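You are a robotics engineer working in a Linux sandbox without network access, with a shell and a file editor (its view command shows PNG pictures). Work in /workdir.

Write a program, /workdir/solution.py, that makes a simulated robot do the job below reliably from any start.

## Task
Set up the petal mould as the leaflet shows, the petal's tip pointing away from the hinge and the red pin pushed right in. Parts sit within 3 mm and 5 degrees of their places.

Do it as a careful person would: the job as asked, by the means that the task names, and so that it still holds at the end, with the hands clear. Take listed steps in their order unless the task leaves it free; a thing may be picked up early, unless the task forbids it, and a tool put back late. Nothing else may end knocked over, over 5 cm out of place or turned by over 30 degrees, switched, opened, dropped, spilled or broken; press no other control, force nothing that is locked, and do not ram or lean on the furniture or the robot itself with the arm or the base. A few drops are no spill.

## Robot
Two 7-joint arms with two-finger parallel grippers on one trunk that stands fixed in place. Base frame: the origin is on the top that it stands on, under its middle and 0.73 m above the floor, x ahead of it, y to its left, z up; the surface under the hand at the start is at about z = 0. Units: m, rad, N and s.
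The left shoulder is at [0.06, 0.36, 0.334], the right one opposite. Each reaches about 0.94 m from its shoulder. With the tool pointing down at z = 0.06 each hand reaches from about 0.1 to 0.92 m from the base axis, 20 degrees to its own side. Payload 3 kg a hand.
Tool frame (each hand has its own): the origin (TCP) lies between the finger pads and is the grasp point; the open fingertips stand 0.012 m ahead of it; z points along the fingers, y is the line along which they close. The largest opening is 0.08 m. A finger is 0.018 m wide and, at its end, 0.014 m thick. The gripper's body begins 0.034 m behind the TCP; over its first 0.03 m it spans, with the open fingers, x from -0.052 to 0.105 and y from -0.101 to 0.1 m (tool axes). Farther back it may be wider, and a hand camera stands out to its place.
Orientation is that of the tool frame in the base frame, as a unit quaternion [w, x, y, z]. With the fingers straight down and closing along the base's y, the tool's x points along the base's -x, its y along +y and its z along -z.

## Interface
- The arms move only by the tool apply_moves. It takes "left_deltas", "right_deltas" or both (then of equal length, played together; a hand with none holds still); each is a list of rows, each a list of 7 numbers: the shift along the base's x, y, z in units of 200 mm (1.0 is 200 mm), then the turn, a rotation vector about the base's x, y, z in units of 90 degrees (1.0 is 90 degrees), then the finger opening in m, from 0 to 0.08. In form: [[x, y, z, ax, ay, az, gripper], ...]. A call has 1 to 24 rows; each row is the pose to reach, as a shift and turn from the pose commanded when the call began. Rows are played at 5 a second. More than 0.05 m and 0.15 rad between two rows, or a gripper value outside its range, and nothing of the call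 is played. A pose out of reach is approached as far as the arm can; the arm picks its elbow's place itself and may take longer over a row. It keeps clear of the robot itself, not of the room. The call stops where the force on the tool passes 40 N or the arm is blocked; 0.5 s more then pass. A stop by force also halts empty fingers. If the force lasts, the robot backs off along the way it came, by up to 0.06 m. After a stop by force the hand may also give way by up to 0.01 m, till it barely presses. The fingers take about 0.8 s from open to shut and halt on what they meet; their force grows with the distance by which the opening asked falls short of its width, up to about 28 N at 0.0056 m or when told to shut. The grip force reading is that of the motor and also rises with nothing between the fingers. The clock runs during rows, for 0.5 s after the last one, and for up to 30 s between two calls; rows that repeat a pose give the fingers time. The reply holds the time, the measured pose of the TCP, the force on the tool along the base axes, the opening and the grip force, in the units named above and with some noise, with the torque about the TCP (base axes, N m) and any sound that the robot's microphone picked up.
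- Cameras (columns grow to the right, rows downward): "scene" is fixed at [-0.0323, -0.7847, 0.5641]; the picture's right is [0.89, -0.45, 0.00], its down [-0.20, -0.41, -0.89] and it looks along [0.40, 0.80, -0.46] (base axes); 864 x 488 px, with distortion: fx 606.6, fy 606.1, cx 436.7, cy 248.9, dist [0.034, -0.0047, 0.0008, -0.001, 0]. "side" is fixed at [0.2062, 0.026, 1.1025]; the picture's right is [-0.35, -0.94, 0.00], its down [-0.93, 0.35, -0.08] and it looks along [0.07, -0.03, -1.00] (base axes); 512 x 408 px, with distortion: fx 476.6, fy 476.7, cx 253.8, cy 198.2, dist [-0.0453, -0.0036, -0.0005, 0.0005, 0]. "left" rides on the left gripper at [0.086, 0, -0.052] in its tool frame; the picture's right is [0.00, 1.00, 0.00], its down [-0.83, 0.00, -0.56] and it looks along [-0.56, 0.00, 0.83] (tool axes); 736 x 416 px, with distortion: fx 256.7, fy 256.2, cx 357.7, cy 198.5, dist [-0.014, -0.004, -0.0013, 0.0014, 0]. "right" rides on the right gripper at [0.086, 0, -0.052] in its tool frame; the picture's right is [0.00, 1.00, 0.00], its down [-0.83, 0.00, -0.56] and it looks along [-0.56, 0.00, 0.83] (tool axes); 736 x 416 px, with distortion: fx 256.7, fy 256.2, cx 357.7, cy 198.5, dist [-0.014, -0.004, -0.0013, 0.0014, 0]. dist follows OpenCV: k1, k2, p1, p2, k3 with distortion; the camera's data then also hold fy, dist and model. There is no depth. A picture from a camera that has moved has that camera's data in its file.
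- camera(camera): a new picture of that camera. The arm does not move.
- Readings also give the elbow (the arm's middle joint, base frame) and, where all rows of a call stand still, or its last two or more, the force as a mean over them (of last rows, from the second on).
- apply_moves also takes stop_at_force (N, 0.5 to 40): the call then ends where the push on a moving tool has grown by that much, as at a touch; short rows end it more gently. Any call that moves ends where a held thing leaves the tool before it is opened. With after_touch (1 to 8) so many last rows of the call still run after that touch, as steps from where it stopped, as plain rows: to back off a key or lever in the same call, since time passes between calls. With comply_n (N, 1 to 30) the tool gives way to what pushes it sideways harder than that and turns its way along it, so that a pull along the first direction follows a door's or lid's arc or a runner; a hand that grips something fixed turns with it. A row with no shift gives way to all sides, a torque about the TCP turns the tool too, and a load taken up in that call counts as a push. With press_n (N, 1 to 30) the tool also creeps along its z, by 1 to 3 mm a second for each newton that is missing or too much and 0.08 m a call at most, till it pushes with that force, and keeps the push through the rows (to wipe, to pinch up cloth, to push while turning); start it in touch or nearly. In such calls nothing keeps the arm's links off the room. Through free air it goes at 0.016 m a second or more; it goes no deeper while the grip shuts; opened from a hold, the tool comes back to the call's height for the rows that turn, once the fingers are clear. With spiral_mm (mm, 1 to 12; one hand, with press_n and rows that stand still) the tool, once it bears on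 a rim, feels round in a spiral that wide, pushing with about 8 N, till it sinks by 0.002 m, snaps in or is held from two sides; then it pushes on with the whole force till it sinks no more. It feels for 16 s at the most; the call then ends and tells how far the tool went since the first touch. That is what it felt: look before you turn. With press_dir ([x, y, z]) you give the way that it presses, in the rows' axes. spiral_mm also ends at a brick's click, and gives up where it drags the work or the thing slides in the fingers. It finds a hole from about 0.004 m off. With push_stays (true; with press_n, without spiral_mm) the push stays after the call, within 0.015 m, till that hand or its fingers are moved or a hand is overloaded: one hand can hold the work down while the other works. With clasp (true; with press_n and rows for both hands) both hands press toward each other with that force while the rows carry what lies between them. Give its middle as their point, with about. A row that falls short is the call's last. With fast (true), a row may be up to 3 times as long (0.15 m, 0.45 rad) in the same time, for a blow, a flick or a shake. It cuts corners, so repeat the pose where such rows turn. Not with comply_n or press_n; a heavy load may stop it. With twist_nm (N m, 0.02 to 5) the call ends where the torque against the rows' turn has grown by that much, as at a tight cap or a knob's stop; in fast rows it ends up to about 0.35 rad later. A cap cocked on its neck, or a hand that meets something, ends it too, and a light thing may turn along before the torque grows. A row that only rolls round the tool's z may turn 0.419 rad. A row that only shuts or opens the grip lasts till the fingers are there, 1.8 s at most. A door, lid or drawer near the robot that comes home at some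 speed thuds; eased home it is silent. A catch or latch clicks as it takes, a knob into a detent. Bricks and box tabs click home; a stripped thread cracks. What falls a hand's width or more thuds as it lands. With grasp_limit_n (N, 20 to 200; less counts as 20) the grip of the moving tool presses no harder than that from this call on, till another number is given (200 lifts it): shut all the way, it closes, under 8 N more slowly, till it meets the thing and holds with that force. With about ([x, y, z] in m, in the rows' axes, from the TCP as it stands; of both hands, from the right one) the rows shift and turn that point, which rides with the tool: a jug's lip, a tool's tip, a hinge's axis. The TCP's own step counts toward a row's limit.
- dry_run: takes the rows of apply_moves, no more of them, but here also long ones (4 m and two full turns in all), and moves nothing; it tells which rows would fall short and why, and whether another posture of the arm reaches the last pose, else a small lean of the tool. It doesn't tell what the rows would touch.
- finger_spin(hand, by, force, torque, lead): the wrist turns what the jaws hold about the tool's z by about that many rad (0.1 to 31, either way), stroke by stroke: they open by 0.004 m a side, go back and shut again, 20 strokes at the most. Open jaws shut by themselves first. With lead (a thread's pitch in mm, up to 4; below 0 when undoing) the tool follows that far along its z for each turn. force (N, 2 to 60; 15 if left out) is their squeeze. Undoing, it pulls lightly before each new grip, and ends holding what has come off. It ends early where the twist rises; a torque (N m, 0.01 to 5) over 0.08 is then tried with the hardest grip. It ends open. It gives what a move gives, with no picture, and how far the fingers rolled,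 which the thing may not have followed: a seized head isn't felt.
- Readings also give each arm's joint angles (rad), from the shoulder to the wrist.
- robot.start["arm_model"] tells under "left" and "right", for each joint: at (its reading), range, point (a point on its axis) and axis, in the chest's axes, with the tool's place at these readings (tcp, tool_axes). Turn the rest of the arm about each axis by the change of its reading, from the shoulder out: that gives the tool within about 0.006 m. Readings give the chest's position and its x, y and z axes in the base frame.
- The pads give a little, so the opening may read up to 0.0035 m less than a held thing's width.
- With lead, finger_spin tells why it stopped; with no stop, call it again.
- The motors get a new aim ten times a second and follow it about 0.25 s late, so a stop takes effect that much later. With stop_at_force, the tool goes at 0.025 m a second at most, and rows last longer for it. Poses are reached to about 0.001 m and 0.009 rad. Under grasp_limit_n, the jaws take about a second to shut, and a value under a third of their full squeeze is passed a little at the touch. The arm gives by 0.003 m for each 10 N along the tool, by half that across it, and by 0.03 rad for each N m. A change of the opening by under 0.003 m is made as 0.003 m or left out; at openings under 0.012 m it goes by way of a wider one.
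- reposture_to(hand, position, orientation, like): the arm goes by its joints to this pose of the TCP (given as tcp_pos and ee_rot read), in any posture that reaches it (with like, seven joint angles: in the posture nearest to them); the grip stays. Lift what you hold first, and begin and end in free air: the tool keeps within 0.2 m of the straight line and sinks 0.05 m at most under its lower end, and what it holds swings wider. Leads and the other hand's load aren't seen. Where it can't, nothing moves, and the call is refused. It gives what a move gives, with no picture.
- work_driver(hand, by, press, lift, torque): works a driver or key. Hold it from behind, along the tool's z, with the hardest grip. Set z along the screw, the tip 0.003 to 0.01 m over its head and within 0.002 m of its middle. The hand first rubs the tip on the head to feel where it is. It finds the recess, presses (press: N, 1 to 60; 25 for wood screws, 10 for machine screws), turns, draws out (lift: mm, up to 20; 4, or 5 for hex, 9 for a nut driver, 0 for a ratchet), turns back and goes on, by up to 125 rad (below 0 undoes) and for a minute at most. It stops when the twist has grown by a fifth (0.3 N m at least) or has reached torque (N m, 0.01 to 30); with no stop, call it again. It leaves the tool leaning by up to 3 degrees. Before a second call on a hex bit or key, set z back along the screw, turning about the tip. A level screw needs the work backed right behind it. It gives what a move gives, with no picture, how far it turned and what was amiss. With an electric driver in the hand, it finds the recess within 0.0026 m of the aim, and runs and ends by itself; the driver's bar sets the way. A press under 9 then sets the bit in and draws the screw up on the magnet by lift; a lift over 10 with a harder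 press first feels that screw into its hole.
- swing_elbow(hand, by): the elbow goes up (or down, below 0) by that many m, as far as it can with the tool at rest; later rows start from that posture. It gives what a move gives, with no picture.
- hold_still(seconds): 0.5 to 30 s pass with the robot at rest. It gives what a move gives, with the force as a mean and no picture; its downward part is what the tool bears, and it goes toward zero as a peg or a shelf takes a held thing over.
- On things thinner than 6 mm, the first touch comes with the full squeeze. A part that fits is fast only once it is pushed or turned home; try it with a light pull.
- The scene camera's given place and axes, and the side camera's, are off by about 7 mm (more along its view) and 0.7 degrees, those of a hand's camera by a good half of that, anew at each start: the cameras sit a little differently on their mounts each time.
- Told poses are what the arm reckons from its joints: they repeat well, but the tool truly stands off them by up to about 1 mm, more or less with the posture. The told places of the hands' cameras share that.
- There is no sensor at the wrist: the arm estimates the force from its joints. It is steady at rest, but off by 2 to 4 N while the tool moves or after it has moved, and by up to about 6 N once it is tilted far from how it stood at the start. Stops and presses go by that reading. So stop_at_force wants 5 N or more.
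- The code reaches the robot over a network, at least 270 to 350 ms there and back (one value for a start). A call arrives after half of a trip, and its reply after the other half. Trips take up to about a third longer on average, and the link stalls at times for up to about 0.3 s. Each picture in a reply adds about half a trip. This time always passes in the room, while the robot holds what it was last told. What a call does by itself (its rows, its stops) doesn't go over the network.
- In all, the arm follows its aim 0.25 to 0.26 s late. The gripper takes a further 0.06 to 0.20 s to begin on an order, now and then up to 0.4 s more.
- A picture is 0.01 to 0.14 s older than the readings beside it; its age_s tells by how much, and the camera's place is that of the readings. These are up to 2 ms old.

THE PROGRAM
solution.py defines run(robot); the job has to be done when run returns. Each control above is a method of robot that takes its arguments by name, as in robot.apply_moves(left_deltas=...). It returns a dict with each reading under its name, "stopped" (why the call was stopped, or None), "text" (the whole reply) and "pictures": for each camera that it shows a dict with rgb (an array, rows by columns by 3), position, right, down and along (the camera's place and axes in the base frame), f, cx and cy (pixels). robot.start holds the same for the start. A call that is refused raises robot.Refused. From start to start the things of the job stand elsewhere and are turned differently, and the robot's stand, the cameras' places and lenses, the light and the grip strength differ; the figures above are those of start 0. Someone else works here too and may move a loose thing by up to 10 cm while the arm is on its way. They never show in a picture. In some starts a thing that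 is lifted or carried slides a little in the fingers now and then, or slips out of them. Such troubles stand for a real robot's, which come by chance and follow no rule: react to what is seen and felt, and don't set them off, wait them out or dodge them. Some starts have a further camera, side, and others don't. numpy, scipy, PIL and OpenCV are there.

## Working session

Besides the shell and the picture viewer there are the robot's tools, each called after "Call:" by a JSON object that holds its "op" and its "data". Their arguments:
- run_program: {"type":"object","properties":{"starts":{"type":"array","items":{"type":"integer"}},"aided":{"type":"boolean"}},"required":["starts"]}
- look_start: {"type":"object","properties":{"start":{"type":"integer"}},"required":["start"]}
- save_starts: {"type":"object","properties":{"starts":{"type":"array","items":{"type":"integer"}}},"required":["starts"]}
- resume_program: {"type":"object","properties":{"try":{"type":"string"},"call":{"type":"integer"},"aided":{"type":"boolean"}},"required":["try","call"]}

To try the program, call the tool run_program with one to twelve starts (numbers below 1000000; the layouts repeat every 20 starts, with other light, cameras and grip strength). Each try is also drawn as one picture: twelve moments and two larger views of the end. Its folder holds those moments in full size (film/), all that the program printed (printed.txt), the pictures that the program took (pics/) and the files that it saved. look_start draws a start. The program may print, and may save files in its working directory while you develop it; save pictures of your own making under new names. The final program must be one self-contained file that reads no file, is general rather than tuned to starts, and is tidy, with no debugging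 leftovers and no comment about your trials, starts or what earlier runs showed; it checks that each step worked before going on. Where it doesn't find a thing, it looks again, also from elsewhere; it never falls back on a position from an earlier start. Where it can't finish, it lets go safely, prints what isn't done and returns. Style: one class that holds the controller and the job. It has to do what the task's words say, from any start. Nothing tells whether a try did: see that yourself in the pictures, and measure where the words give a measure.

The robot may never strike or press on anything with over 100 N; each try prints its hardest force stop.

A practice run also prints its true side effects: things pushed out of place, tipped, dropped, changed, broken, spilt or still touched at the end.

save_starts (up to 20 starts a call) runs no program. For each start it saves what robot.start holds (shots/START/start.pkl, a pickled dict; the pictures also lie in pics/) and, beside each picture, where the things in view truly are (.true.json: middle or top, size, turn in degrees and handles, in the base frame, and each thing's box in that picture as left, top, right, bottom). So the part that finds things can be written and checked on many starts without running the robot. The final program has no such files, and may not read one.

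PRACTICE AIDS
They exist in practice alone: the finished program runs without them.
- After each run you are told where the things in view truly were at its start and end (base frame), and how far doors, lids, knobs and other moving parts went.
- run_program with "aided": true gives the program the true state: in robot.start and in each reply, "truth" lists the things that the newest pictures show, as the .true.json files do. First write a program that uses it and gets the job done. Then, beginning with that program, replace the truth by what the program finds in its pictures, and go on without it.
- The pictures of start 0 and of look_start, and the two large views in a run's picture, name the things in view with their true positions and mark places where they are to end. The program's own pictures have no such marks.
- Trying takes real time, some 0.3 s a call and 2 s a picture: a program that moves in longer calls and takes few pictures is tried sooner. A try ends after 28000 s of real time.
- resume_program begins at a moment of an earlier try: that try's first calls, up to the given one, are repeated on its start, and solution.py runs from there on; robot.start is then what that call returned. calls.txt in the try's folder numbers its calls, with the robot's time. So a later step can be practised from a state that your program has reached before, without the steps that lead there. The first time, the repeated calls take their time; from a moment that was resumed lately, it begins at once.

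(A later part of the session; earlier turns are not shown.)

```bash
cd /workdir && cat src/b_vision.py
```

```text
# ---------------------------------------------------------------- vision

# Ranges of log(R/G), log(B/G) and log(G), with the board's blue at (-0.30, 0.31, 0).
COLOURS = {
    "pale": ((-0.10, 0.14), (-0.18, 0.10), (0.10, 2.0)),
    "black": ((-0.12, 0.14), (-0.15, 0.12), (-3.0, 0.05)),
    "steel": ((-0.14, 0.18), (-0.22, 0.16), (-0.8, 2.0)),
    "brass": ((0.02, 0.35), (-1.60, -0.15), (0.0, 2.0)),
    "bright": ((-0.10, 0.30), (-1.60, 0.10), (0.10, 2.0)),
    "beech": ((0.10, 0.34), (-0.55, -0.18), (-0.05, 1.2)),
    "brown": ((0.27, 0.60), (-0.55, -0.12), (-1.5, 0.25)),
    "purple": ((0.35, 1.20), (0.22, 0.90), (-2.0, 0.6)),
    "red": ((0.62, 2.00), (-0.40, 0.15), (-2.0, 0.6)),
    "blue": ((-0.60, -0.16), (0.16, 0.60), (-1.2, 0.8)),
}
CAMERA_IN_TOOL = pose((0.0865, 0, -0.052), (0, -34.2 * DEG, 0)) @ yawed(np.pi / 2)
FOUND = 0.4         # least rank of a fit that counts as a sighting
CELL = 0.0025       # grain of the plan in which things are searched for
PLAN_X, PLAN_Y = np.arange(0.10, 0.72, CELL), np.arange(-0.68, 0.72, CELL)


def slack_of(shift, turn):
    return np.r_[np.array(shift) * MM, np.array(turn) * DEG]


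LYING = slack_of((6, 6, 0.3), (0.1, 0.1, 6))
TILTED = slack_of((4, 4, 4), (4, 4, 3))


def looks(colour, height, outlines, yaws, levels=(0,), flips=(0,)):
    """How a thing looks from above: outlines at a height over its origin, which lies at one of the levels."""
    return SimpleNamespace(colour=colour, height=height, outlines=outlines, yaws=yaws, levels=levels, flips=flips)


PLATE, EITHER_WAY = rectangle(-70, 70, -28, 28), (0, np.pi)
LOOKS = {
    "base": looks("pale", 14.4, [rectangle(-130, 130, -55, 55)], range(0, 180, 5), flips=EITHER_WAY),
    "leaflet": looks("pale", 12, [rectangle(6, 26, -210, 210)], range(-30, 31, 3), levels=(-9,)),
    "plunger": looks("purple", 24, [petal()], range(0, 360, 8), flips=EITHER_WAY),
    "pin": looks("red", 0, [rectangle(-32, -14, -9, 9), rectangle(-13, 30, -4, 4)], range(0, 360, 12), (18, 7)),
    "sieve": looks("bright", 6, [PLATE], range(0, 180, 6), levels=(10, 0)),
    "grid": looks("black", 8, [PLATE], range(0, 180, 6), levels=(10, 0)),
    "weight": looks("black", 25.6, [circle(22)], [0]),
    "lever": looks("brown", 20, [rectangle(-106, 106, -8, 8)], range(0, 180, 3), flips=EITHER_WAY),
    "deckle": looks("beech", 20, [PLATE, petal(2.2)], range(0, 360, 6), flips=EITHER_WAY),
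}


def make_view(picture, opening, mount, blue):
    """Prepares a hand camera's picture. `blue` is the board's colour if the board is out of sight."""
    left, _, right = np.linalg.svd(np.column_stack([picture["right"], picture["down"], picture["along"]]))
    told = pose(picture["position"])
    told[:3, :3] = left @ right
    rgb = picture["rgb"].astype(np.float32)
    soft = cv2.GaussianBlur(rgb, (0, 0), 0.9) + 4
    bluish = (soft[..., 2] > 1.25 * soft[..., 0]) & (soft[..., 2] > 1.06 * soft[..., 1]) & (soft[..., 1] > soft[..., 0])
    if bluish.mean() > 0.04:
        blue = np.median(soft[bluish], axis=0)
    red, green, blueness = np.log(soft / blue).transpose(2, 0, 1)
    view = SimpleNamespace(
        told=told, tool=told @ inverse(CAMERA_IN_TOOL), camera=told @ mount, blue=blue,
        image=cv2.GaussianBlur(rgb, (0, 0), 0.6) * np.float32(88 / blue[1]),
        tone=np.stack([red - green - 0.30, blueness - green + 0.31, green], axis=2).astype(np.float32),
        focal=np.array([picture["f"], picture.get("fy", picture["f"])]),
        middle=np.array([picture["cx"], picture["cy"]]), dist=np.array(picture.get("dist", np.zeros(5))))
    hidden = np.ones(rgb.shape[:2], np.uint8)
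    hidden[5:int(0.925 * len(rgb)), 5:-5] = 0
    for x0, x1, y0, y1, z0, z1 in finger_boxes(max(opening - 3 * MM, 0)):
        corners = np.array(spots((x0 - 1, x1 + 1), (y0, y1 + 3 * np.sign(y1)), (z0, z1 + 1.5))) * MM
        cv2.fillConvexPoly(hidden, cv2.convexHull(project(view, carried(view.tool, corners)).astype(np.int32)), 1)
    view.free = (1 - hidden).astype(np.float32)
    return view


def project(view, points, camera=None):
    camera = view.camera if camera is None else camera
    local = (points - camera[:3, 3]) @ camera[:3, :3]
    flat = np.clip(local[..., :2] / np.maximum(local[..., 2:], 1e-4), -2, 2)
    x, y = flat[..., 0], flat[..., 1]
    k1, k2, p1, p2, k3 = view.dist
    r2 = x * x + y * y
    gain = 1 + r2 * (k1 + r2 * (k2 + r2 * k3))
    bent = np.stack([x * gain + 2 * p1 * x * y + p2 * (r2 + 2 * x * x),
                     y * gain + 2 * p2 * x * y + p1 * (r2 + 2 * y * y)], axis=-1)
    return bent * view.focal + view.middle


def sample(image, pixels, method=cv2.INTER_LINEAR):
    shape = pixels.shape[:-1] + image.shape[2:]
    if not pixels.size:
        return np.zeros(shape, np.float32)
    table = pixels.astype(np.float32).reshape(len(pixels), -1, 2)
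    return cv2.remap(image, table, None, method).reshape(shape)


def likeness(tone, colour):
    low, high = np.array(COLOURS[colour], np.float32).T
    outside = np.maximum(low - tone, tone - high) / np.array([0.08, 0.08, 0.2], np.float32)
    return np.clip(1 - outside.max(-1), 0, 1)


def in_sight(view, points, things):
    """Which points are in the picture and hidden neither by the hand nor by the things."""
    seen = sample(view.free, project(view, points)) > 0.99
    for shape, frame in things:
        index = np.flatnonzero(seen)
        into = inverse(frame)
        start = carried(into, points[index])
        ray = carried(into, view.camera[:3, 3]) - start
        for normals, offsets in shape.planes:
            slope = ray @ normals.T
            cut = (offsets - 0.15 * MM - start @ normals.T) / np.where(np.abs(slope) < 1e-12, 1e-12, slope)
            seen[index[np.where(slope < 0, cut, 0).max(1) < np.where(slope >= 0, cut, 1).min(1)]] = False
    return seen


def shown_edges(view, shape, frame, others):
    """Indices of the edge points that show and have no parallel edge close by, and the share in sight."""
    sight = unit(carried(inverse(frame), view.camera[:3, 3]) - shape.points)
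    a, b = (sight * shape.face1).sum(1), (sight * shape.face2).sum(1)
    index = np.flatnonzero(np.where(shape.rounded, a * b < 0, np.maximum(a, b) > 0.05))
    facing = len(index)
    index = index[in_sight(view, carried(frame, shape.points[index]), [(shape, frame), *others])]
    share = len(index) / facing
    if len(index) > 1:
        pixels, along = edge_pixels(view, shape, frame, index)
        i, j = cKDTree(pixels).query_pairs(4.0, output_type="ndarray").T
        step = pixels[j] - pixels[i]
        spacing = np.abs(step[:, 0] * along[i, 1] - step[:, 1] * along[i, 0])
        crowded = (np.abs((along[i] * along[j]).sum(1)) > 0.9) & (spacing > 0.7) & (spacing < 2.2)
        index = np.delete(index, np.r_[i[crowded], j[crowded]])
    return index, share


def edge_pixels(view, shape, frame, index):
    pixels = project(view, carried(frame, shape.points[index]))
    ahead = project(view, carried(frame, shape.points[index] + 0.1 * MM * shape.along[index]))
    return pixels, unit(ahead - pixels)


def match_edges(view, shape, frame, index, span):
    """Finds the picture's edge across each model point: its pixel, normal, offset and strength."""
    pixels, along = edge_pixels(view, shape, frame, index)
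    across = np.c_[-along[:, 1], along[:, 0]]
    steps = np.arange(-span - 1, span + 1.01, 0.5)
    line = pixels[:, None] + steps[:, None] * across[:, None]
    profile = sum(sample(view.image, line + side * along[:, None], cv2.INTER_CUBIC) for side in (-1.2, 0, 1.2)) / 3
    slope = np.linalg.norm(profile[:, 2:] - profile[:, :-2], axis=2)
    inner, offsets = slope[:, 1:-1], steps[2:-2]
    peaks = (inner > slope[:, :-2]) & (inner >= slope[:, 2:])
    merit = np.where(peaks, np.sqrt(inner) * np.exp(-0.5 * (offsets / (0.7 * span)) ** 2) * (inner > 3), 0)
    best, rows = merit.argmax(1), np.arange(len(index))
    before, top, after = (slope[rows, best + k] for k in range(3))
    offset = offsets[best] + np.clip(0.25 * (before - after) / np.minimum(before - 2 * top + after, -1e-6), -0.5, 0.5)
    strength = np.clip((top - 2.5) / 6, 0, 1) * (merit.max(1) > 0)
    return pixels + offset[:, None] * across, across, offset, strength


def robust_step(residuals, size, weights, prior, scale):
    """One robust least-squares solve; `prior` gives further, plain residuals."""
    def total(change):
        miss = residuals(change) / scale
        return np.r_[0.5 * weights * np.sign(miss) * np.sqrt(np.log1p(miss ** 2)), prior(change)]
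    return least_squares(total, np.zeros(size), method="lm", x_scale=MM, max_nfev=12 * size).x


def fit(view, shape, start, slack, others=(), spans=(8, 5, 3, 2, 1.5), pivot=np.eye(4)):
    """Fits a shape to a view. `slack` is the start's uncertainty along and about the pivot's axes."""
    total = np.zeros(6)

    def placed(change):
        return start @ pivot @ pose(change[:3], change[3:]) @ inverse(pivot)

    for span in spans:
        frame = placed(total)
        index, _ = shown_edges(view, shape, frame, others)
        if len(index) < 10:
            break
        found, across, _, strength = match_edges(view, shape, frame, index, span)
        points = shape.points[index]
        total = total + robust_step(
            lambda d: ((project(view, carried(placed(total + d), points)) - found) * across).sum(1),
            6, strength, lambda d: (total + d) / slack, max(0.5, span / 3))
    return judge(view, shape, placed(total), others)


def judge(view, shape, frame, others=()):
    """How well edges and colours bear out a pose: a rank from 0 to 1 and the share in sight."""
    index, share = shown_edges(view, shape, frame, others)
    result = SimpleNamespace(pose=frame, rank=0.0, edges=0.0, colour=0.0, share=share)
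    if len(index) < 10:
        return result
    _, _, offset, strength = match_edges(view, shape, frame, index, 1.5)
    result.edges = (strength * np.exp(-0.5 * (offset / 0.8) ** 2)).mean()
    votes = []
    for colour, places in shape.paint:
        places = carried(frame, places)
        places = places[in_sight(view, places, others)]
        votes.extend(likeness(sample(view.tone, project(view, places)), colour))
    result.colour = np.mean(votes) if votes else 0.7
    result.rank = result.edges * result.colour * share ** 0.25
    return result


def calibrate(views, shape, start):
    """The camera's offset on its mount, and the shape's place on the board, from several views."""
    total = np.zeros(9)
    slack = np.r_[np.full(3, 4 * MM), np.full(3, 0.4 * DEG), 0.05, 0.05, 0.3]

    def state(change):
        return pose(change[:3], change[3:6]), start @ yawed(change[8], (change[6], change[7], 0))

    for span in (12, 9, 7, 5, 4, 3, 2, 1.5, 1.5):
        mount, frame = state(total)
        matches = []
        for view in views:
            view.camera = view.told @ mount
            index, _ = shown_edges(view, shape, frame, ())
            if span > 6:
                index = index[shape.rounded[index]]
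            matches.append((view, shape.points[index], *match_edges(view, shape, frame, index, span)))

        def residuals(change):
            offset, place = state(total + change)
            return np.concatenate([((project(v, carried(place, points), v.told @ offset) - found) * across).sum(1)
                                   for v, points, found, across, _, _ in matches])

        total = total + robust_step(residuals, 9, 0.4 * np.concatenate([m[5] for m in matches]),
                                    lambda d: (total + d) / slack, max(0.5, span / 3))
    mount, frame = state(total)
    for view in views:
        view.camera = view.told @ mount
    return mount, frame, np.mean([judge(view, shape, frame).edges for view in views])


def plan_picture(view, xs, ys, height, colour, things):
    """The view laid flat on a level plane: likeness to a colour and the lie of its edges."""
    pixels = project(view, np.stack([*np.meshgrid(xs, ys), np.full((len(ys), len(xs)), height)], axis=2))
    free = view.free.copy()
    for shape, frame in things:
        corners = carried(frame, shape.sparse)
        corners = corners[carried(inverse(view.camera), corners)[:, 2] > 0.02]
        if len(corners) > 2:
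            cv2.fillConvexPoly(free, cv2.convexHull(project(view, corners).astype(np.int32)), 0)
    valid = cv2.erode((sample(free, pixels) > 0.99).astype(np.float32), np.ones((3, 3)))
    tone = sample(view.tone, pixels)
    dx, dy = (cv2.Sobel(tone, cv2.CV_32F, *order, scale=1 / 8) for order in ((1, 0), (0, 1)))
    energy = (dx * dx + dy * dy).sum(2) + 0.05 ** 2
    layers = [likeness(tone, colour), (dx * dx - dy * dy).sum(2) / energy, 2 * (dx * dy).sum(2) / energy]
    return np.stack(layers, axis=2) * valid[..., None]


def board_extent(views):
    """The least and the greatest (x, y) of the blue board."""
    blue = np.max([plan_picture(view, PLAN_X, PLAN_Y, BOARD, "blue", ())[..., 0] for view in views], axis=0)
    rows, columns = np.nonzero(cv2.erode(blue, np.ones((5, 5))) > 0.8)
    return np.percentile(np.c_[PLAN_X[columns], PLAN_Y[rows]], (0.3, 99.7), axis=0)


def stencil(outlines, yaw):
    """What plan_picture gives for the first outline filled with colour and edges along all of them."""
    outlines = [carried(yawed(yaw), lifted(o, 0))[:, :2] * MM / CELL for o in outlines]
    half = int(max(np.abs(o).max() for o in outlines)) + 5
    inside = np.zeros((2 * half + 1,) * 2, np.uint8)
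    for outline, value in zip(outlines, (1, 0)):
        cv2.fillPoly(inside, [np.round((outline + half) * 16).astype(np.int32)], value, shift=4)
    around = cv2.dilate(inside, np.ones((7, 7))) - inside
    layers = np.zeros(inside.shape + (3,), np.float32)
    layers[..., 0] = inside / inside.sum() - around / around.sum()
    count = 0
    for outline in outlines:
        for a, b in zip(outline, np.roll(outline, -1, 0)):
            angle = 2 * np.arctan2(a[0] - b[0], b[1] - a[1])
            for x, y in np.round(np.linspace(a, b, int(np.linalg.norm(b - a)) + 2)[:-1]).astype(int) + half:
                layers[y, x, 1:] += np.cos(angle), np.sin(angle)
                count += 1
    layers[..., 1:] /= count
    return layers


def likely_places(view, look, level, things, around=None):
    """The flat poses at which a thing's outlines match a view best, anywhere or around a pose."""
    xs, ys = PLAN_X, PLAN_Y
    if around is not None:
        radius = 0.12 + MM * np.abs(look.outlines[0]).max()
        xs, ys = (np.arange(middle - radius, middle + radius, CELL) for middle in around[:2, 3])
    layers = plan_picture(view, xs, ys, level + look.height * MM, look.colour, things)
    if layers[..., 0].sum() < 10:
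        return []
    best, best_yaw = np.zeros((2, len(ys), len(xs)), np.float32)
    for yaw in np.array(look.yaws) * DEG:
        pattern = stencil(look.outlines, yaw)
        padded = cv2.copyMakeBorder(layers, *[len(pattern) // 2] * 4, cv2.BORDER_CONSTANT)
        match = cv2.matchTemplate(padded, pattern, cv2.TM_CCORR)
        best_yaw[match > best] = yaw
        best = np.maximum(best, match)
    places = []
    while len(places) < 3 and best.max() > 0.4:
        row, column = np.unravel_index(best.argmax(), best.shape)
        places.append(yawed(best_yaw[row, column], (xs[column], ys[row], level)))
        cv2.circle(best, (int(column), int(row)), 6, 0, -1)
    return places


def flattened(frame, levels):
    level = min(levels, key=lambda level: abs(BOARD + level * MM - frame[2, 3]))
    return yawed(yaw_of(frame), (*frame[:2, 3], BOARD + level * MM))


def search(view, name, others, last=None, anywhere=False, levels=()):
    """The best supported pose of a thing that lies about, or None. `levels` are further heights to try."""
    look, shape = LOOKS[name], SHAPES[name]
    starts = [] if last is None else [flattened(last, look.levels)]
    for level in (*look.levels, *levels):
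        starts += likely_places(view, look, BOARD + level * MM, others, None if anywhere else last)
    results = [fit(view, shape, start @ yawed(flip), LYING, others) for start in starts for flip in look.flips]
    for result in results:
        result.rank -= 0.06 * (abs(result.pose[2, 3] - BOARD - look.levels[0] * MM) > 3 * MM)
    results.sort(key=lambda result: -result.rank)
    if name in SEATS:
        for start in [result.pose for result in results[:3]] + ([] if last is None else [last]):
            results.append(fit(view, shape, start, TILTED, others))
            results[-1].rank -= 0.1
    return max(results, key=lambda result: result.rank, default=None)
```

```bash
cd /workdir && cat src/c_job.py
```

```text
# ---------------------------------------------------------------- the parts' seats and grips

SIDES = {"left": 1, "right": -1}
OPEN = 0.08
WALL = (block((730, 750, -700, 800, 0, 400)), np.eye(4))


def grips(width, tips, headings, shifts, leans=(0,), aside=0, cost=0.0):
    """Tool poses in a part's frame, each with its width and cost. The first of the tips and shifts is the best.

    tips: heights of the fingers' lowest corner. shifts: along the part, towards the camera's side.
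    """
    found = []
    for tip, heading, shift, lean in product(tips, headings, shifts, leans):
        height = tip + 12 * np.cos(lean * DEG) + 9.5 * abs(np.sin(lean * DEG))
        found.append(SimpleNamespace(
            pose=yawed(heading * DEG) @ tool_pose(np.array([shift, aside, height]) * MM, 0, lean * DEG), width=width * MM,
            cost=cost + 0.02 * abs(tip - tips[0]) + 0.01 * abs(shift - shifts[0]) + 0.02 * abs(lean)))
    return found


def seat(place, way_out, holds, spare_holds=(), spins=(0,), yaw=0.0):
    """A part's place on the base, the move that frees it of its guides, and how it can be held.

    spare_holds: grips that only serve to move it aside. spins: turns about the vertical that leave it as it is.
    """
    return SimpleNamespace(pose=yawed(yaw, np.array(place) * MM), way_out=np.array(way_out) * MM, grips=holds,
                           all_grips=[*holds, *spare_holds], spins=[yawed(spin * DEG) for spin in spins])


ROUND, ENDS, ALONG = range(0, 360, 15), (0, 180), (0, 14, -14, 26, -26)
SEATS = {
    "grid": seat((5, 0, 20), (0, 0, 30), grips(56, (-2.5, 0.8), ENDS, ALONG, (0, 10)),
                 grips(56, (0.8,), ENDS, (40, -40), cost=0.5), ENDS),
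    "sieve": seat((5, 0, 28), (0, 0, 22), grips(56, (0.8,), ENDS, ALONG + (-30,)),
                  grips(56, (0.8,), ENDS, (40, -40), cost=0.5), ENDS),
    "deckle": seat((5, 0, 34), (0, 0, 16), grips(56, (4,), ENDS, ALONG, (0, 10)),
                   grips(56, (4,), ENDS, (0, 20, -20, 45, -45), (0, -10), cost=0.5)
                   + grips(6.5, (4,), ENDS, (0,), aside=24.8, cost=1) + grips(6.5, (4,), ENDS, (0,), aside=-24.8, cost=1)
                   + grips(14.4, (4,), (90,), (0,), aside=62.8, cost=1.3) + grips(14.4, (4,), (270,), (0,), aside=-62.8, cost=1.3)),
    "plunger": seat((5, 0, 34), (0, 0, 26), grips(18, (29,), ROUND, (0,), (0, 10))),
    "lever": seat((-7.6, 0, 82), (0, 0, 32), grips(16, (3,), ENDS, (26, 40, 12), (0, 10)),
                  grips(16, (3,), ENDS, (0, -25, 55, -55, 75, -75), cost=0.3)),
    "pin": seat((-99.7, -2.6, 92), (0, -52, 0), grips(18, (-8,), (180,), (26,)),
                grips(18, (-8,), (0,), (-24,), cost=0.5), yaw=np.pi / 2),
    "weight": seat((85.4, 0, 102), (0, 0, 30), grips(44, (4,), ROUND, (0,)), spins=ROUND),
}
STANDS = {"grid": (-50, 50, -20, 20, -10, 0), "sieve": (-50, 50, -20, 20, -10, 0), "pin": (-12, 25, -9, 9, -18, 3)}
FINGERTIPS = np.array(spots((-9, 9), (-1, 1), (12,))) * MM


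# ---------------------------------------------------------------- the arms' reach

def wrist(hand, tool):
    """The camera's heading counted through the wrist's range, and the turn left to the range's nearer end."""
    middle = np.arctan2(tool[1, 3] - 0.36 * SIDES[hand], tool[0, 3] - 0.06) + (180 - 45 * SIDES[hand]) * DEG
    off = wrapped(yaw_of(tool) - middle)
    return middle + off, 164 * DEG - abs(off)


def ease(hand, tool):
    """How comfortably an arm takes a pose: below 0 if it can't, 1 at the most."""
    radius = np.hypot(tool[0, 3] - 0.06, tool[1, 3] - 0.36 * SIDES[hand])
    return min(1.0, (wrist(hand, tool)[1] - 6 * DEG) / (25 * DEG), (radius - 0.29) / 0.02, (0.76 - radius) / 0.2)


def tween(hand, a, b, shares):
    """Poses between two tool poses, turning the way that the wrist allows."""
    headings = np.array([wrist(hand, end)[0] for end in (a, b)])
    tilts = np.array([turn_of(inverse(tool_pose((0, 0, 0), heading)) @ end) for heading, end in zip(headings, (a, b))])
    places = np.array([a[:3, 3], b[:3, 3]])
    return [tool_pose(mix @ places, mix @ headings) @ pose(turn=mix @ tilts) for mix in np.c_[1 - shares, shares]]


def steps_between(hand, a, b, stride, turn):
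    angle = max(abs(wrist(hand, b)[0] - wrist(hand, a)[0]), apart(a, b)[1])
    return max(1, int(np.ceil(max(apart(a, b)[0] / stride, angle / turn))))


def at_least(frame, height):
    return raised(frame, max(0.0, height - frame[2, 3]))


def show(frame):  #dev
    return str(np.round(np.r_[frame[:3, 3] / MM, turn_of(frame) / DEG], 1).tolist())  #dev


def grade(r):  #dev
    return f"rank {r.rank:.2f} e {r.edges:.2f} c {r.colour:.2f} s {r.share:.2f}"  #dev


class PetalMould:
    """Drives both arms through the leaflet's steps."""

    def __init__(self, robot):
        self.robot, self.reply = robot, robot.start
        self.aimed = {hand: self.tool(hand) for hand in SIDES}
        self.opening = dict.fromkeys(SIDES, OPEN)
        self.mount = dict.fromkeys(SIDES, np.eye(4))
        self.blue = dict.fromkeys(SIDES, np.array([67.0, 88.0, 113.0]))
        self.middle = 0.03          # y of the work's middle
        self.board = None           # the board's least and greatest x and y
        self.where = {}             # poses of the things that lie about
        self.seated = {}            # poses on the base of the parts that are in place
        self.stands = {}            # what the raised parts rest on
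        self.held = None            # the part in the fingers: name, hand, pose in the tool, where it lay
        self.logfile = open("log.txt", "w", buffering=1)  #dev
        self.count = 0  #dev
        self.shots = []  #dev

    def log(self, *words):  #dev
        print(f"[{self.count} {self.reply['clock']:.0f}s]", *words, file=self.logfile)  #dev

    def shot(self, view, *items):  #dev
        import pickle  #dev
        self.shots.append((view.number, view.camera, view.opening, items))  #dev
        pickle.dump(self.shots, open("shots.pkl", "wb"))  #dev

    def save_state(self):  #dev
        import pickle  #dev
        pickle.dump({k: getattr(self, k) for k in "aimed opening mount blue middle board where seated stands count".split()}, open(f"state{self.count}.pkl", "wb"))  #dev
        self.log("state saved")  #dev

    # ------------------------------------------------------------ moving

    def tool(self, hand):
        frame = pose(self.reply[hand + "_tcp_pos"])
        frame[:3, :3] = Rotation.from_quat(np.roll(self.reply[hand + "_ee_rot"], -1)).as_matrix()
        return frame

    def width(self, hand):
        return self.reply[hand + "_gripper_width"]

    def play(self, hand, poses, **options):
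        """Plays tool poses as one call. True if nothing stopped it."""
        start = self.aimed[hand]
        rows = [np.r_[(goal[:3, 3] - start[:3, 3]) / 0.2, turn_of(goal @ inverse(start)) / (np.pi / 2),
                      self.opening[hand]].tolist() for goal in poses]
        self.reply = self.robot.apply_moves(**{hand + "_deltas": rows}, **options)
        self.count += 1  #dev
        self.log("  move", hand, len(rows), show(self.tool(hand)), "err", show(pose(self.tool(hand)[:3, 3] - poses[-1][:3, 3], turn_of(self.tool(hand) @ inverse(poses[-1])))), "F", self.reply[hand + "_force"], "w", self.reply[hand + "_gripper_width"], "q7", self.reply[hand + "_joint angles"][6], "q3", self.reply[hand + "_joint angles"][2], self.reply["stopped"] or "")  #dev
        for line in self.reply["text"].split("\n"):  #dev
            if not line.startswith(("clock", "left_", "right_", "chest", "stopped", "left joints", "right joints")):  #dev
                self.log("   TEXT", line[:300])  #dev
        arrived = not self.reply["stopped"] and near(self.tool(hand), poses[-1], 3 * MM, 2 * DEG)
        self.aimed[hand] = poses[-1] if arrived else self.tool(hand)
        return not self.reply["stopped"]

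    def glide(self, hand, goal, **options):
        """A straight move that starts and ends gently. True if it got there."""
        start = self.aimed[hand]
        pieces = -(-steps_between(hand, start, goal, 0.032, 0.12) // 21)
        for stop in tween(hand, start, goal, np.arange(1, pieces + 1) / pieces):
            count = min(steps_between(hand, self.aimed[hand], stop, 0.032, 0.12), 21) + 2
            rise = np.arange(1, count + 1)
            shares = np.cumsum(np.minimum(np.minimum(rise, rise[::-1]), 3))
            poses = tween(hand, self.aimed[hand], stop, np.r_[shares / shares[-1], 1])
            if not self.play(hand, poses, **options) or not near(self.tool(hand), stop, 5 * MM, 3 * DEG):
                return False
        return True

    def set_fingers(self, hand, opening):
        self.opening[hand] = round(min(opening, OPEN), 3)
        self.play(hand, [self.aimed[hand]])

    def things(self, *without):
        """(shape, pose) of all that is known to lie about or to sit on the base."""
        poses = {**self.where, **{name: self.where["base"] @ on for name, on in self.seated.items()}}
        return [(SHAPES[name], frame) for name, frame in poses.items() if name not in without]

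    def obstacles(self, hand, *without):
        other = "left" if hand == "right" else "right"
        stands = [stand for name, stand in self.stands.items()
                  if not (name in without and name in self.where and near(stand[1], self.where[name], 0.01, np.inf))]
        return self.things(*without) + stands + [WALL, (hand_model(OPEN), self.tool(other))]

    def is_free(self, hand, stops, margin):
        obstacles = self.obstacles(hand)
        riders = [(hand_model(round(self.width(hand), 2)), np.eye(4))]
        if self.held:
            riders.append((SHAPES[self.held.name], self.held.pose))
        for a, b in zip(stops, stops[1:]):
            for tool in tween(hand, a, b, np.linspace(0, 1, steps_between(hand, a, b, 0.015, 0.12) + 1)):
                if any(clearance(shape, tool @ on, obstacles, margin) < margin for shape, on in riders):
                    return False
        return True

    def travel(self, hand, goal):
        """Up, across and down to a pose, by the lowest way that is free. True if it got there."""
        start, margin = self.aimed[hand], 0.012 if self.held else 0.02
        for height in np.arange(min(start[2, 3], goal[2, 3]), 0.36, 0.015):
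            a, b = at_least(start, height), at_least(goal, height)
            halfway = tween(hand, a, b, np.array([0.5]))[0]
            inward = pose((min(0.0, 0.38 - halfway[0, 3]), 0, 0))
            for stops in ([a, b], [a, inward @ halfway, b]):
                if self.is_free(hand, stops, margin):
                    return all(near(self.aimed[hand], stop, MM, DEG / 2) or self.glide(hand, stop)
                               for stop in stops + [goal])
        self.log("no way", hand, show(goal))  #dev
        return False

    def station(self, hand):
        return tool_pose((0.38, self.middle + 0.31 * SIDES[hand], 0.28), np.pi, 15 * DEG)

    def withdraw(self):
        for hand in SIDES:
            self.travel(hand, self.station(hand))
            if self.opening[hand] < OPEN:
                self.set_fingers(hand, OPEN)

    # ------------------------------------------------------------ seeing

    def look(self, hand):
        picture = self.robot.camera(camera=hand)["pictures"][hand]
        view = make_view(picture, self.width(hand), self.mount[hand], self.blue[hand])
        self.blue[hand] = view.blue
        self.count += 1  #dev
        view.number, view.opening = self.count, self.width(hand)  #dev
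        return view

    def spot(self, name, views, anywhere=False):
        """Looks for a thing in the views and notes where it lies. True if it shows."""
        others = self.things(name, *self.seated) if name == "base" else self.things(name)
        results = [search(view, name, others, self.where.get(name), anywhere) for view in views]
        best = max(filter(None, results), key=lambda result: result.rank, default=None)
        for view, r in zip(views, results):  #dev
            if r is best and r:  #dev
                self.log("spot", name, view.number, show(r.pose), grade(r), "MOVED" if name in self.where and not near(r.pose, self.where[name], 0.008, 3) else "")  #dev
                self.shot(view, (name, r.pose))  #dev
        if best is None or best.rank < FOUND:
            return False
        self.where[name] = best.pose
        return True

    def survey(self):
        """Takes both hands to their stations and finds all that still lies about."""
        self.withdraw()
        views = [self.look(hand) for hand in SIDES]
        for name in LOOKS:
            if name in self.seated or (name in self.where and self.spot(name, views)):
                continue
            if not self.spot(name, views, anywhere=True) and name in SEATS:
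                self.where.pop(name, None)
        return views

    def calibrate_hand(self, hand):
        """Finds how a hand's camera sits on its mount, from three views of the base."""
        for _ in range(3):
            views = [self.look(hand)]
            self.spot("base", views)
            x, y = self.where["base"][:2, 3]
            for goal in (tool_pose((x + 0.015, y, 0.17), np.pi, 10 * DEG),
                         tool_pose((x, y, 0.17), np.pi - SIDES[hand] * np.pi / 2)):
                self.travel(hand, goal)
                views.append(self.look(hand))
            mount, base, quality = calibrate(views, SHAPES["base"], flattened(self.where["base"], (0,)))
            self.log("calibrated", hand, show(mount), show(base), round(quality, 2))  #dev
            self.withdraw()
            if quality > 0.65:
                self.mount[hand], self.where["base"] = mount, base
                return
        raise RuntimeError(f"the {hand} camera could not be calibrated")

    def prepare(self):
        for hand in SIDES:
            self.glide(hand, at_least(pose((0.38 - self.aimed[hand][0, 3], 0, 0)) @ self.aimed[hand], 0.28))
        self.survey()
        if "base" not in self.where:
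            raise RuntimeError("the mould's base was not found")
        self.middle = self.where["base"][1, 3]
        self.withdraw()
        for hand in SIDES:
            self.calibrate_hand(hand)
        self.board = board_extent(self.survey())
        self.log("board", self.board)  #dev
        self.stands = {name: (block(box), self.where[name]) for name, box in STANDS.items() if name in self.where}

    def see_base(self, view):
        """Measures the base anew. True if enough of it shows where it was."""
        others = self.things("base")
        if self.held:
            others.append((SHAPES[self.held.name], view.tool @ self.held.pose))
        result = fit(view, SHAPES["base"], flattened(self.where["base"], (0,)), slack_of((3, 3, 0.3), (0.03, 0.03, 1)), others)
        self.log("base", view.number, show(result.pose), grade(result))  #dev
        self.shot(view, ("base", result.pose))  #dev
        good = result.edges > 0.55 and result.share > 0.2
        if good:
            self.where["base"] = result.pose
< truncated lines 291-302 >
...))  #dev
        self.shot(view, (held.name, best.pose))  #dev
        if best.edges > 0.45:
            held.pose = seen
        return best.edges > 0.45

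    # ------------------------------------------------------------ choosing a grip

    def merit(self, hand, tool, opening, *without):
        """How good a place for a gripping hand this is: below 0 if it is none, 2 at the most."""
        comfort = min(ease(hand, tool), ((tool[1, 3] - self.middle) * SIDES[hand] + 0.3) / 0.2)
        if comfort < 0:
            return comfort
        shape = hand_model(round(min(opening, OPEN), 3))
        room = (clearance(shape, tool, self.obstacles(hand, *without), 0.012) - 0.003) / 0.009
        return room if room < 0 else room + comfort

    def goal(self, name):
        return self.where["base"] @ SEATS[name].pose

    def off_seat(self, name, frame):
        """Distance and angle of a pose from the part's seat."""
        return min((apart(self.goal(name) @ spin, frame) for spin in SEATS[name].spins), key=lambda gap: gap[1])

    def ways_in(self, name):
        """The ways to hold a part as it is put in its seat."""
        goal = self.where["base"] @ pose(3 * MM * unit(SEATS[name].way_out)) @ SEATS[name].pose
        ways, known = [], {}
        for hand, grip in product(SIDES, SEATS[name].grips):
            options = []
            for spin in SEATS[name].spins:
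                tool = goal @ spin @ grip.pose
                key = (hand, (np.round(tool, 5) + 0.0).tobytes())
                if key not in known:
                    known[key] = self.merit(hand, tool, grip.width + 0.010, name, *self.seated)
                options.append((known[key], (inverse(self.where["base"]) @ tool)[0, 0], spin))
            merit, _, spin = max(options, key=lambda option: option[:2])
            if merit >= 0:
                ways.append(SimpleNamespace(hand=hand, grip=grip, spin=spin, merit=merit - grip.cost))
        return sorted(ways, key=lambda way: -way.merit)

    def best_pick(self, name, lying, ways):
        """The best of the ways to hold a part that can also take it where it lies, or None."""
        floor = min(BOARD, carried(lying, SHAPES[name].sparse)[:, 2].min()) - 0.5 * MM
        under = self.seated if self.off_seat(name, lying)[0] < 0.03 else ()
        best, top = None, -np.inf
        for way, (spare, cost) in product(ways, ((0.016, 0.0), (0.008, 0.5))):
            tool, opening = lying @ way.grip.pose, way.grip.width + spare
            if way.merit + 2 - cost > top and carried(tool, FINGERTIPS)[:, 2].min() > floor:
                merit = self.merit(way.hand, tool, opening, name, *under)
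                if merit >= 0 and way.merit + merit - cost > top:
                    top = way.merit + merit - cost
                    best = SimpleNamespace(**{**vars(way), "opening": opening, "merit": top})
        return best

    def free_spots(self, name, around):
        """Poses on the board with room about them, the nearest to a pose first."""
        shape, (low, high) = SHAPES[name], self.board
        places = spots(np.arange(low[0], high[0], 0.02), np.arange(low[1], high[1], 0.02), (BOARD - shape.sparse[:, 2].min(),))
        for place in sorted(places, key=lambda place: np.linalg.norm(place - around[:3, 3])):
            for yaw in np.arange(0, 360, 30) * DEG:
                frame = yawed(yaw, place)
                outline = carried(frame, 0.8 * shape.sparse)[:, :2]
                if ((outline > low) & (outline < high)).all() and clearance(shape, frame, self.things(name)) > 0.025 \
                        and clearance(shape, frame, self.stands.values()) > 0.008:
                    yield frame

    def way_aside(self, name, away_from=None):
        """A way to move a part to a spot from which it can be put in its seat, or None."""
        lying, ways_in = self.where[name], self.ways_in(name)
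        picks = [self.best_pick(name, lying, [SimpleNamespace(hand=hand, grip=grip, merit=-grip.cost)])
                 for hand, grip in product(SIDES, SEATS[name].all_grips)]
        picks = sorted(filter(None, picks), key=lambda way: -way.merit)
        best, top = None, -np.inf
        for frame in self.free_spots(name, lying) if picks else ():
            cost = 5 * apart(frame, lying)[0]
            if picks[0].merit + 2 + ways_in[0].merit + 2 - cost < top + 0.5:
                break
            if away_from and clearance(SHAPES[name], frame, [(SHAPES[away_from], self.where[away_from])], 0.04) < 0.032:
                continue
            later = self.best_pick(name, frame, ways_in)
            way = later and self.best_pick(name, frame, picks)
            if way and way.merit + later.merit - cost - 0.1 * apart(frame, lying)[1] > top:
                best, top = way, way.merit + later.merit - cost - 0.1 * apart(frame, lying)[1]
                best.spot = frame
        return best

    # ------------------------------------------------------------ handling a part

    def holds(self):
        return abs(self.width(self.held.hand) - self.held.width + 1.5 * MM) < 3.5 * MM

    def approach(self, name, ways):
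        """Goes over a part and looks at it from close by. The way to take it from there, or None."""
        way = self.best_pick(name, self.where[name], ways)
        for _ in range(3):
            if way is None:
                break
            hand, lying = way.hand, self.where[name]
            self.log("way", name, hand, show(way.grip.pose), way.opening, round(way.merit, 2))  #dev
            over = tool_pose(lying[:3, 3] + (0, 0, way.grip.pose[2, 3] + 0.075), yaw_of(lying @ way.grip.pose), 10 * DEG)
            if not self.travel(hand, over) or not self.spot(name, [self.look(hand)]):
                break
            way = self.best_pick(name, self.where[name], [way for way in ways if way.hand == hand])
            if way and near(over, self.where[name] @ way.grip.pose, 0.1, 40 * DEG):
                return way
        return None

    def pick(self, name, ways):
        """Grips and lifts a part. The way in which it is held, or None."""
        way = self.approach(name, ways)
        if way is None:
            return None
        hand, opening = way.hand, way.opening
        self.set_fingers(hand, opening)
        if not self.glide(hand, raised(self.where[name] @ way.grip.pose, 0.04)):
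            return None
        self.glide(hand, self.where[name] @ way.grip.pose, stop_at_force=8)
        view = self.look(hand)
        seen = fit(view, SHAPES[name], self.where[name], slack_of((2, 2, 1), (0.5, 0.5, 1)), self.things(name))
        self.log("check", view.number, show(inverse(self.where[name]) @ seen.pose), grade(seen))  #dev
        self.shot(view, (name, seen.pose))  #dev
        if seen.edges > 0.5 and near(self.tool(hand), seen.pose @ way.grip.pose, 4 * MM, 4 * DEG):
            self.where[name] = seen.pose
            if not near(self.tool(hand), seen.pose @ way.grip.pose, 1.3 * MM, 1.5 * DEG):
                self.glide(hand, seen.pose @ way.grip.pose, stop_at_force=8)
            self.set_fingers(hand, 0.0)
            self.held = SimpleNamespace(name=name, hand=hand, width=way.grip.width, lay=seen.pose,
                                        pose=inverse(self.tool(hand)) @ seen.pose)
            if self.holds() and self.glide(hand, raised(self.aimed[hand], 0.02)) and self.holds():
                del self.where[name]
                return way
            self.held = None
            self.set_fingers(hand, opening)
        self.glide(hand, raised(self.aimed[hand], 0.04))
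        return None

    def let_go(self):
        """Opens the fingers a little and lifts them off the part."""
        held, self.held = self.held, None
        self.where[held.name] = self.tool(held.hand) @ held.pose
        self.set_fingers(held.hand, held.width + 0.010)
        self.glide(held.hand, raised(self.aimed[held.hand], 0.04))

    def put_down(self, frame):
        """Sets the held part down at a pose. False if it is still in the fingers."""
        hand = self.held.hand
        if self.travel(hand, raised(frame, 0.02) @ inverse(self.held.pose)):
            self.see_held(self.look(hand))
            self.glide(hand, raised(frame, 0.015) @ inverse(self.held.pose))
            self.glide(hand, raised(frame, -1.5 * MM) @ inverse(self.held.pose), stop_at_force=6)
        elif self.holds():
            return False
        self.let_go()
        return True

    def aim(self, spin, offset):
        """The tool's pose that puts the held part at an offset, in the base's axes, from its seat."""
        return self.where["base"] @ pose(offset) @ SEATS[self.held.name].pose @ spin @ inverse(self.held.pose)

    def line_up(self, spin):
        """Measures the base from beside it, then brings the held part in front of its guides."""
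        hand, out = self.held.hand, SEATS[self.held.name].way_out
        beside = out + ((0, 0.0, 0.03) if self.held.name == "pin" else (0, 0.075, 0.03))
        for _ in range(3):
            if not self.travel(hand, self.aim(spin, beside)):
                return False
            view = self.look(hand)
            if not self.see_held(view):
                return False
            if self.see_base(view):
                break
            self.spot("base", [self.look(either) for either in SIDES], anywhere=True)
        else:
            return False
        if not self.travel(hand, self.aim(spin, out + 0.008 * unit(out))):
            return False
        for _ in range(3):
            view = self.look(hand)
            if not self.see_held(view):
                return False
            self.see_base(view)
            self.log("off", show(inverse(self.aim(spin, out) @ self.held.pose) @ view.tool @ self.held.pose))  #dev
            steady = near(view.tool, self.aim(spin, out + 0.008 * unit(out)), 2.5 * MM, 1.5 * DEG)
            if not self.glide(hand, self.aim(spin, out if steady else out + 0.008 * unit(out))):
                return False
            if steady:
                return True
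        return False

    def insert(self, spin):
        """Puts the held part in its seat. True if it went all the way."""
        name, hand = self.held.name, self.held.hand
        out = SEATS[name].way_out
        for _ in range(3):
            if not self.line_up(spin):
                return False
            self.glide(hand, self.aim(spin, -1.2 * MM * unit(out)), stop_at_force=8)
            if not self.holds():
                return False
            view = self.look(hand)
            self.see_held(view)
            self.see_base(view)
            short = carried(inverse(self.where["base"]), (view.tool @ self.held.pose)[:3, 3]) - SEATS[name].pose[:3, 3]
            self.log("short", np.round(short / MM, 1))  #dev
            if short @ unit(out) < 2 * MM:
                return True
            self.glide(hand, pose(self.where["base"][:3, :3] @ (out - short @ unit(out) * unit(out))) @ self.aimed[hand])
        return False

    def inspect(self, name, hand):
        """Looks at a part from above the mould. True if it sits in its seat."""
        heading = yaw_of(self.where["base"]) + (np.pi if hand == "left" else 0)
        height = max(0.135, self.goal(name)[2, 3] + 0.09)
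        place = self.goal(name)[:3, 3] * (1, 1, 0) + (0, 0, height)
        if self.opening[hand] < OPEN:
            self.set_fingers(hand, OPEN)
        if not self.travel(hand, tool_pose(place, heading, 10 * DEG)):
            return False
        view = self.look(hand)
        if not self.see_base(view):
            return False
        starts = [self.where[name] @ yawed(flip) for flip in LOOKS[name].flips]
        results = [fit(view, SHAPES[name], start, slack_of((2, 2, 2), (1, 1, 2)), self.things(name)) for start in starts]
        seen = max(results, key=lambda result: result.rank)
        gap, angle = self.off_seat(name, seen.pose)
        self.log("inspect", name, view.number, show(inverse(self.goal(name)) @ seen.pose), grade(seen), [round(r.rank, 2) for r in results])  #dev
        self.shot(view, (name, seen.pose))  #dev
        if seen.rank < FOUND:
            return False
        self.where[name] = seen.pose
        if gap > 2.5 * MM or (angle > 3 * DEG and name != "weight"):
            return False
        self.seated[name] = inverse(self.where["base"]) @ self.where.pop(name)
        return True

    # ------------------------------------------------------------ the job

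    def make_room(self, name, neighbours):
        """Moves a part that is awkward to take, or else a neighbour of it, to a handy spot. False if it can't."""
        gaps = {other: clearance(SHAPES[name], self.where[name], [(SHAPES[other], self.where[other])], 0.08)
                for other in SEATS if neighbours and other in self.where and other != name}
        for other in [name] + sorted((other for other in gaps if gaps[other] < 0.08), key=gaps.get):
            way = self.way_aside(other, None if other == name else name)
            if way:
                self.log("aside", other, show(way.spot))  #dev
                if self.pick(other, [way]) and not self.put_down(way.spot):
                    self.put_down(self.held.lay)
                return True
        return False

    def fit_part(self, name):
        for attempt in range(8):
            self.save_state()  #dev
            if name not in self.where:
                raise RuntimeError(f"the {name} was not found")
            ways = self.ways_in(name)
            way = self.best_pick(name, self.where[name], ways)
            if way is None:
                if not self.make_room(name, neighbours=True):
                    raise RuntimeError(f"there is no room to take the {name}")
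            elif attempt == 0 and way.merit < ways[0].merit + 0.7 and self.make_room(name, neighbours=False):
                pass
            elif way := self.pick(name, ways):
                if self.insert(way.spin):
                    self.let_go()
                    self.inspect(name, way.hand)
                elif self.holds():
                    self.put_down(self.held.lay)
                else:
                    self.let_go()
            if self.held:
                raise RuntimeError(f"the {name} could not be put down")
            self.survey()
            if name in self.seated:
                return
        raise RuntimeError(f"the {name} could not be put in")

    def work(self):
        try:
            if RESUME:  #dev
                import pickle  #dev
                vars(self).update(pickle.load(open(RESUME, "rb")))  #dev
                self.survey()  #dev
            else:  #dev
                self.prepare()  #dev
            #final self.prepare()
            for name in SEATS:
                if name not in self.seated:
                    self.fit_part(name)
        except (RuntimeError, self.robot.Refused) as trouble:
            print("Not done:", trouble)


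RESUME = None  #dev


def run(robot):
    PetalMould(robot).work()
```

```bash
cd /workdir && sed -n 286,306p src/c_job.py; cat lg.sh; cat ov.py; cat dev.py; cat t_plan.py; ls runs
```

```text
        self.log("base", view.number, show(result.pose), grade(result))  #dev
        self.shot(view, ("base", result.pose))  #dev
        good = result.edges > 0.55 and result.share > 0.2
        if good:
            self.where["base"] = result.pose
        return good

    def see_held(self, view):
        """Measures how the part sits in the fingers, which leave it free to slide and to pitch."""
        held = self.held
        slides = [pose((x * MM, 0, 0), (0, pitch * DEG, 0)) for x, pitch in product((0, 6, -6), (0, 7, -7))]
        results = [fit(view, SHAPES[held.name], view.tool @ slide @ held.pose, slack_of((4, 0.5, 3), (0.5, 3, 0.7)),
                       pivot=inverse(held.pose)) for slide in slides]
        results[0].rank += 0.02
        best = max(results, key=lambda result: result.rank)
        seen = inverse(view.tool) @ best.pose
        self.log("held", view.number, "slid", show(seen @ inverse(held.pose)), grade(best), [r is best for r in results].index(True))  #dev
        self.shot(view, (held.name, best.pose))  #dev
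        if best.edges > 0.45:
            held.pose = seen
        return best.edges > 0.45
#!/bin/bash
# lg.sh RUN [from] [to] : log without routine lines
f=$(ls -d /workdir/runs/$1*)/log.txt
awk -v a=${2:-0} -v b=${3:-99999} '{n=substr($1,2)+0} n>=a && n<=b' $f | grep -vE "^\[[0-9]+ [0-9]+s\]   move.*q3 [-0-9.]+ $" | awk '!/ spot / || /MOVED/ || $(NF-6)<0.6' | cut -c1-200 | sed 's/, /,/g'
"""ov.py RUN cols scale crop|- n n n : overlays of fitted models on the run's pictures"""
from dev import *
import sys,pickle
d=glob.glob(f'runs/{int(sys.argv[1]):03d}_*')[0] if sys.argv[1].isdigit() else glob.glob(f'runs/{sys.argv[1]}')[0]
cols=int(sys.argv[2]); sc=float(sys.argv[3]); box=None if sys.argv[4]=='-' else [int(x) for x in sys.argv[4].split(',')]
S=pickle.load(open(d+'/shots.pkl','rb'))
cams=[int(l.split()[0]) for l in open(d+'/calls.txt') if 'camera' in l]
pics=[f for f in sorted(glob.glob(d+'/pics/*.png'),key=lambda f:int(f.split('/')[-1].split('_')[0])) if '/000_' not in f]
ims=[]
for a in sys.argv[5:]:
    n=int(a.rstrip('r')); f=pics[cams.index(n)]
    ss=[s for s in S if s[0]==n]
    v=V(f,opening=ss[0][2] if ss else 0.08); items={}
    for s in ss: v.camera=s[1]; items.update(dict(s[3]))
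    v.name=str(n)
    ims.append(draw(v,[] if a.endswith('r') else [(M[k],T) for k,T in items.items()],sc,box))
mont(ims,'v/m.png',cols)
import json,glob,cv2,numpy as np,time
np.set_printoptions(suppress=True,precision=2,linewidth=200)
exec(open('src/a_geometry.py').read()+open('src/b_vision.py').read()+open('src/c_job.py').read())
from mont import mont
M=SHAPES
def pic(f):
    j=json.load(open(f[:-4]+'.json')); j['rgb']=cv2.imread(f)[...,::-1].copy(); return j
def V(f,mount=np.eye(4),opening=0.08):
    p=pic(f); v=make_view(p,opening,mount,np.array([67.,88,113])); v.bgr=p['rgb'][...,::-1].copy(); v.name=f.split('/')[-1][:-4]; return v
def F(d): return [f for f in sorted(glob.glob(f'runs/{d}*/pics/*.png')) if '/000_' not in f]
NAMES={'drain grid':'grid','wire sieve plate':'sieve','petal deckle':'deckle','petal plunger':'plunger','press lever':'lever','hinge pin':'pin','iron weight':'weight','mould base':'base','petal mould leaflet':'leaflet'}
def truth(i):
    d={}
    for f in glob.glob(f'shots/{i%20}/pics/*.true.json'):
        for t in json.load(open(f))['things']:
            if t['name'] in NAMES:
                n=NAMES[t['name']]; c=np.array(t['centre'],float)
                if n!='pin': c[2]-=t['size'][2]/2
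                d[n]=yawed(0 if n=='pin' else np.radians(t['yaw']),c)
    d['leaflet']=d['leaflet']@yawed(np.pi/2)@pose((-0.0965,0,0))
    d['base']=yawed(-np.pi/2,(0.275,d['grid'][1,3]-0.285,0.009))
    return d
def draw(v,items,s=1,box=None,mask=False):
    im=v.bgr.copy()
    if mask: im[(v.free<0.5)&(cv2.dilate(v.free,np.ones((3,3)))>0.5)]=(0,0,255)
    box=np.array(box if box is not None else (0,0,736,416))
    im=cv2.resize(im[box[1]:box[3],box[0]:box[2]],None,fx=s,fy=s,interpolation=cv2.INTER_CUBIC)
    for k,(sh,T) in enumerate(items):
        i,_=shown_edges(v,sh,T,[it for j,it in enumerate(items) if j!=k])
        for u in (project(v,carried(T,sh.points[i]))-box[:2]+0.5)*s-0.5: cv2.circle(im,(int(u[0]*16),int(u[1]*16)),8,(0,255,0),-1,cv2.LINE_AA,4)
    cv2.putText(im,v.name,(3,14),0,0.5,(0,255,255),1); return im
def show(T): return np.r_[T[:3,3]*1000,np.degrees(yaw_of(T)),np.degrees(tilt_of(T))]
from dev import *
import sys
class R: start={'clock':0,**{h+'_tcp_pos':[0,0,0] for h in SIDES},**{h+'_ee_rot':[0,0,1,0] for h in SIDES}}
def job(i):
    j=PetalMould(R()); T=truth(i); j.where=dict(T); j.middle=T['base'][1,3]
    j.tool=lambda h: j.station(h)
    j.stands={name: (block(box), j.where[name]) for name, box in STANDS.items()}
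    j.board=np.array([[0.187,j.middle-0.408],[0.513,j.middle+0.398]])
    return j
def desc(w): return f'{w.hand[0]} h{np.degrees(yaw_of(w.grip.pose)):.0f} x{w.grip.pose[0,3]*1000:.0f} z{w.grip.pose[2,3]*1000:.0f} l{np.degrees(np.arcsin(w.grip.pose[2,0])):.0f} o{w.opening*1000:.0f} m{w.merit:.1f}'
if __name__=='__main__':
  for i in range(20):
    j=job(i); s=''; t=time.time()
    for n in SEATS:
        for k in range(3):
            w=j.best_pick(n,j.where[n],j.ways_in(n))
            if w and (k or w.merit>=j.ways_in(n)[0].merit+0.7): break
            def pick(o,ways):
                global s
                s+=f'  ASIDE {o} {desc(ways[0])} {show(j.where[o])} -> {show(ways[0].spot)}'; j.where[o]=ways[0].spot
            j.pick=pick
            try: j.make_room(n,w is None)
            except RuntimeError as e: s+=' !!'+str(e); break
        if not w or w.merit<2.6 or k: s+=f' | {n[:3]} '+('NONE' if w is None else desc(w))
        j.seated[n]=SEATS[n].pose; del j.where[n]
    print(i,s,f'{time.time()-t:.0f}s')
002_start1
003_start1
004_start14
005_start0
005_start16
005_start9
006_start7
007_start11
008_start11
```

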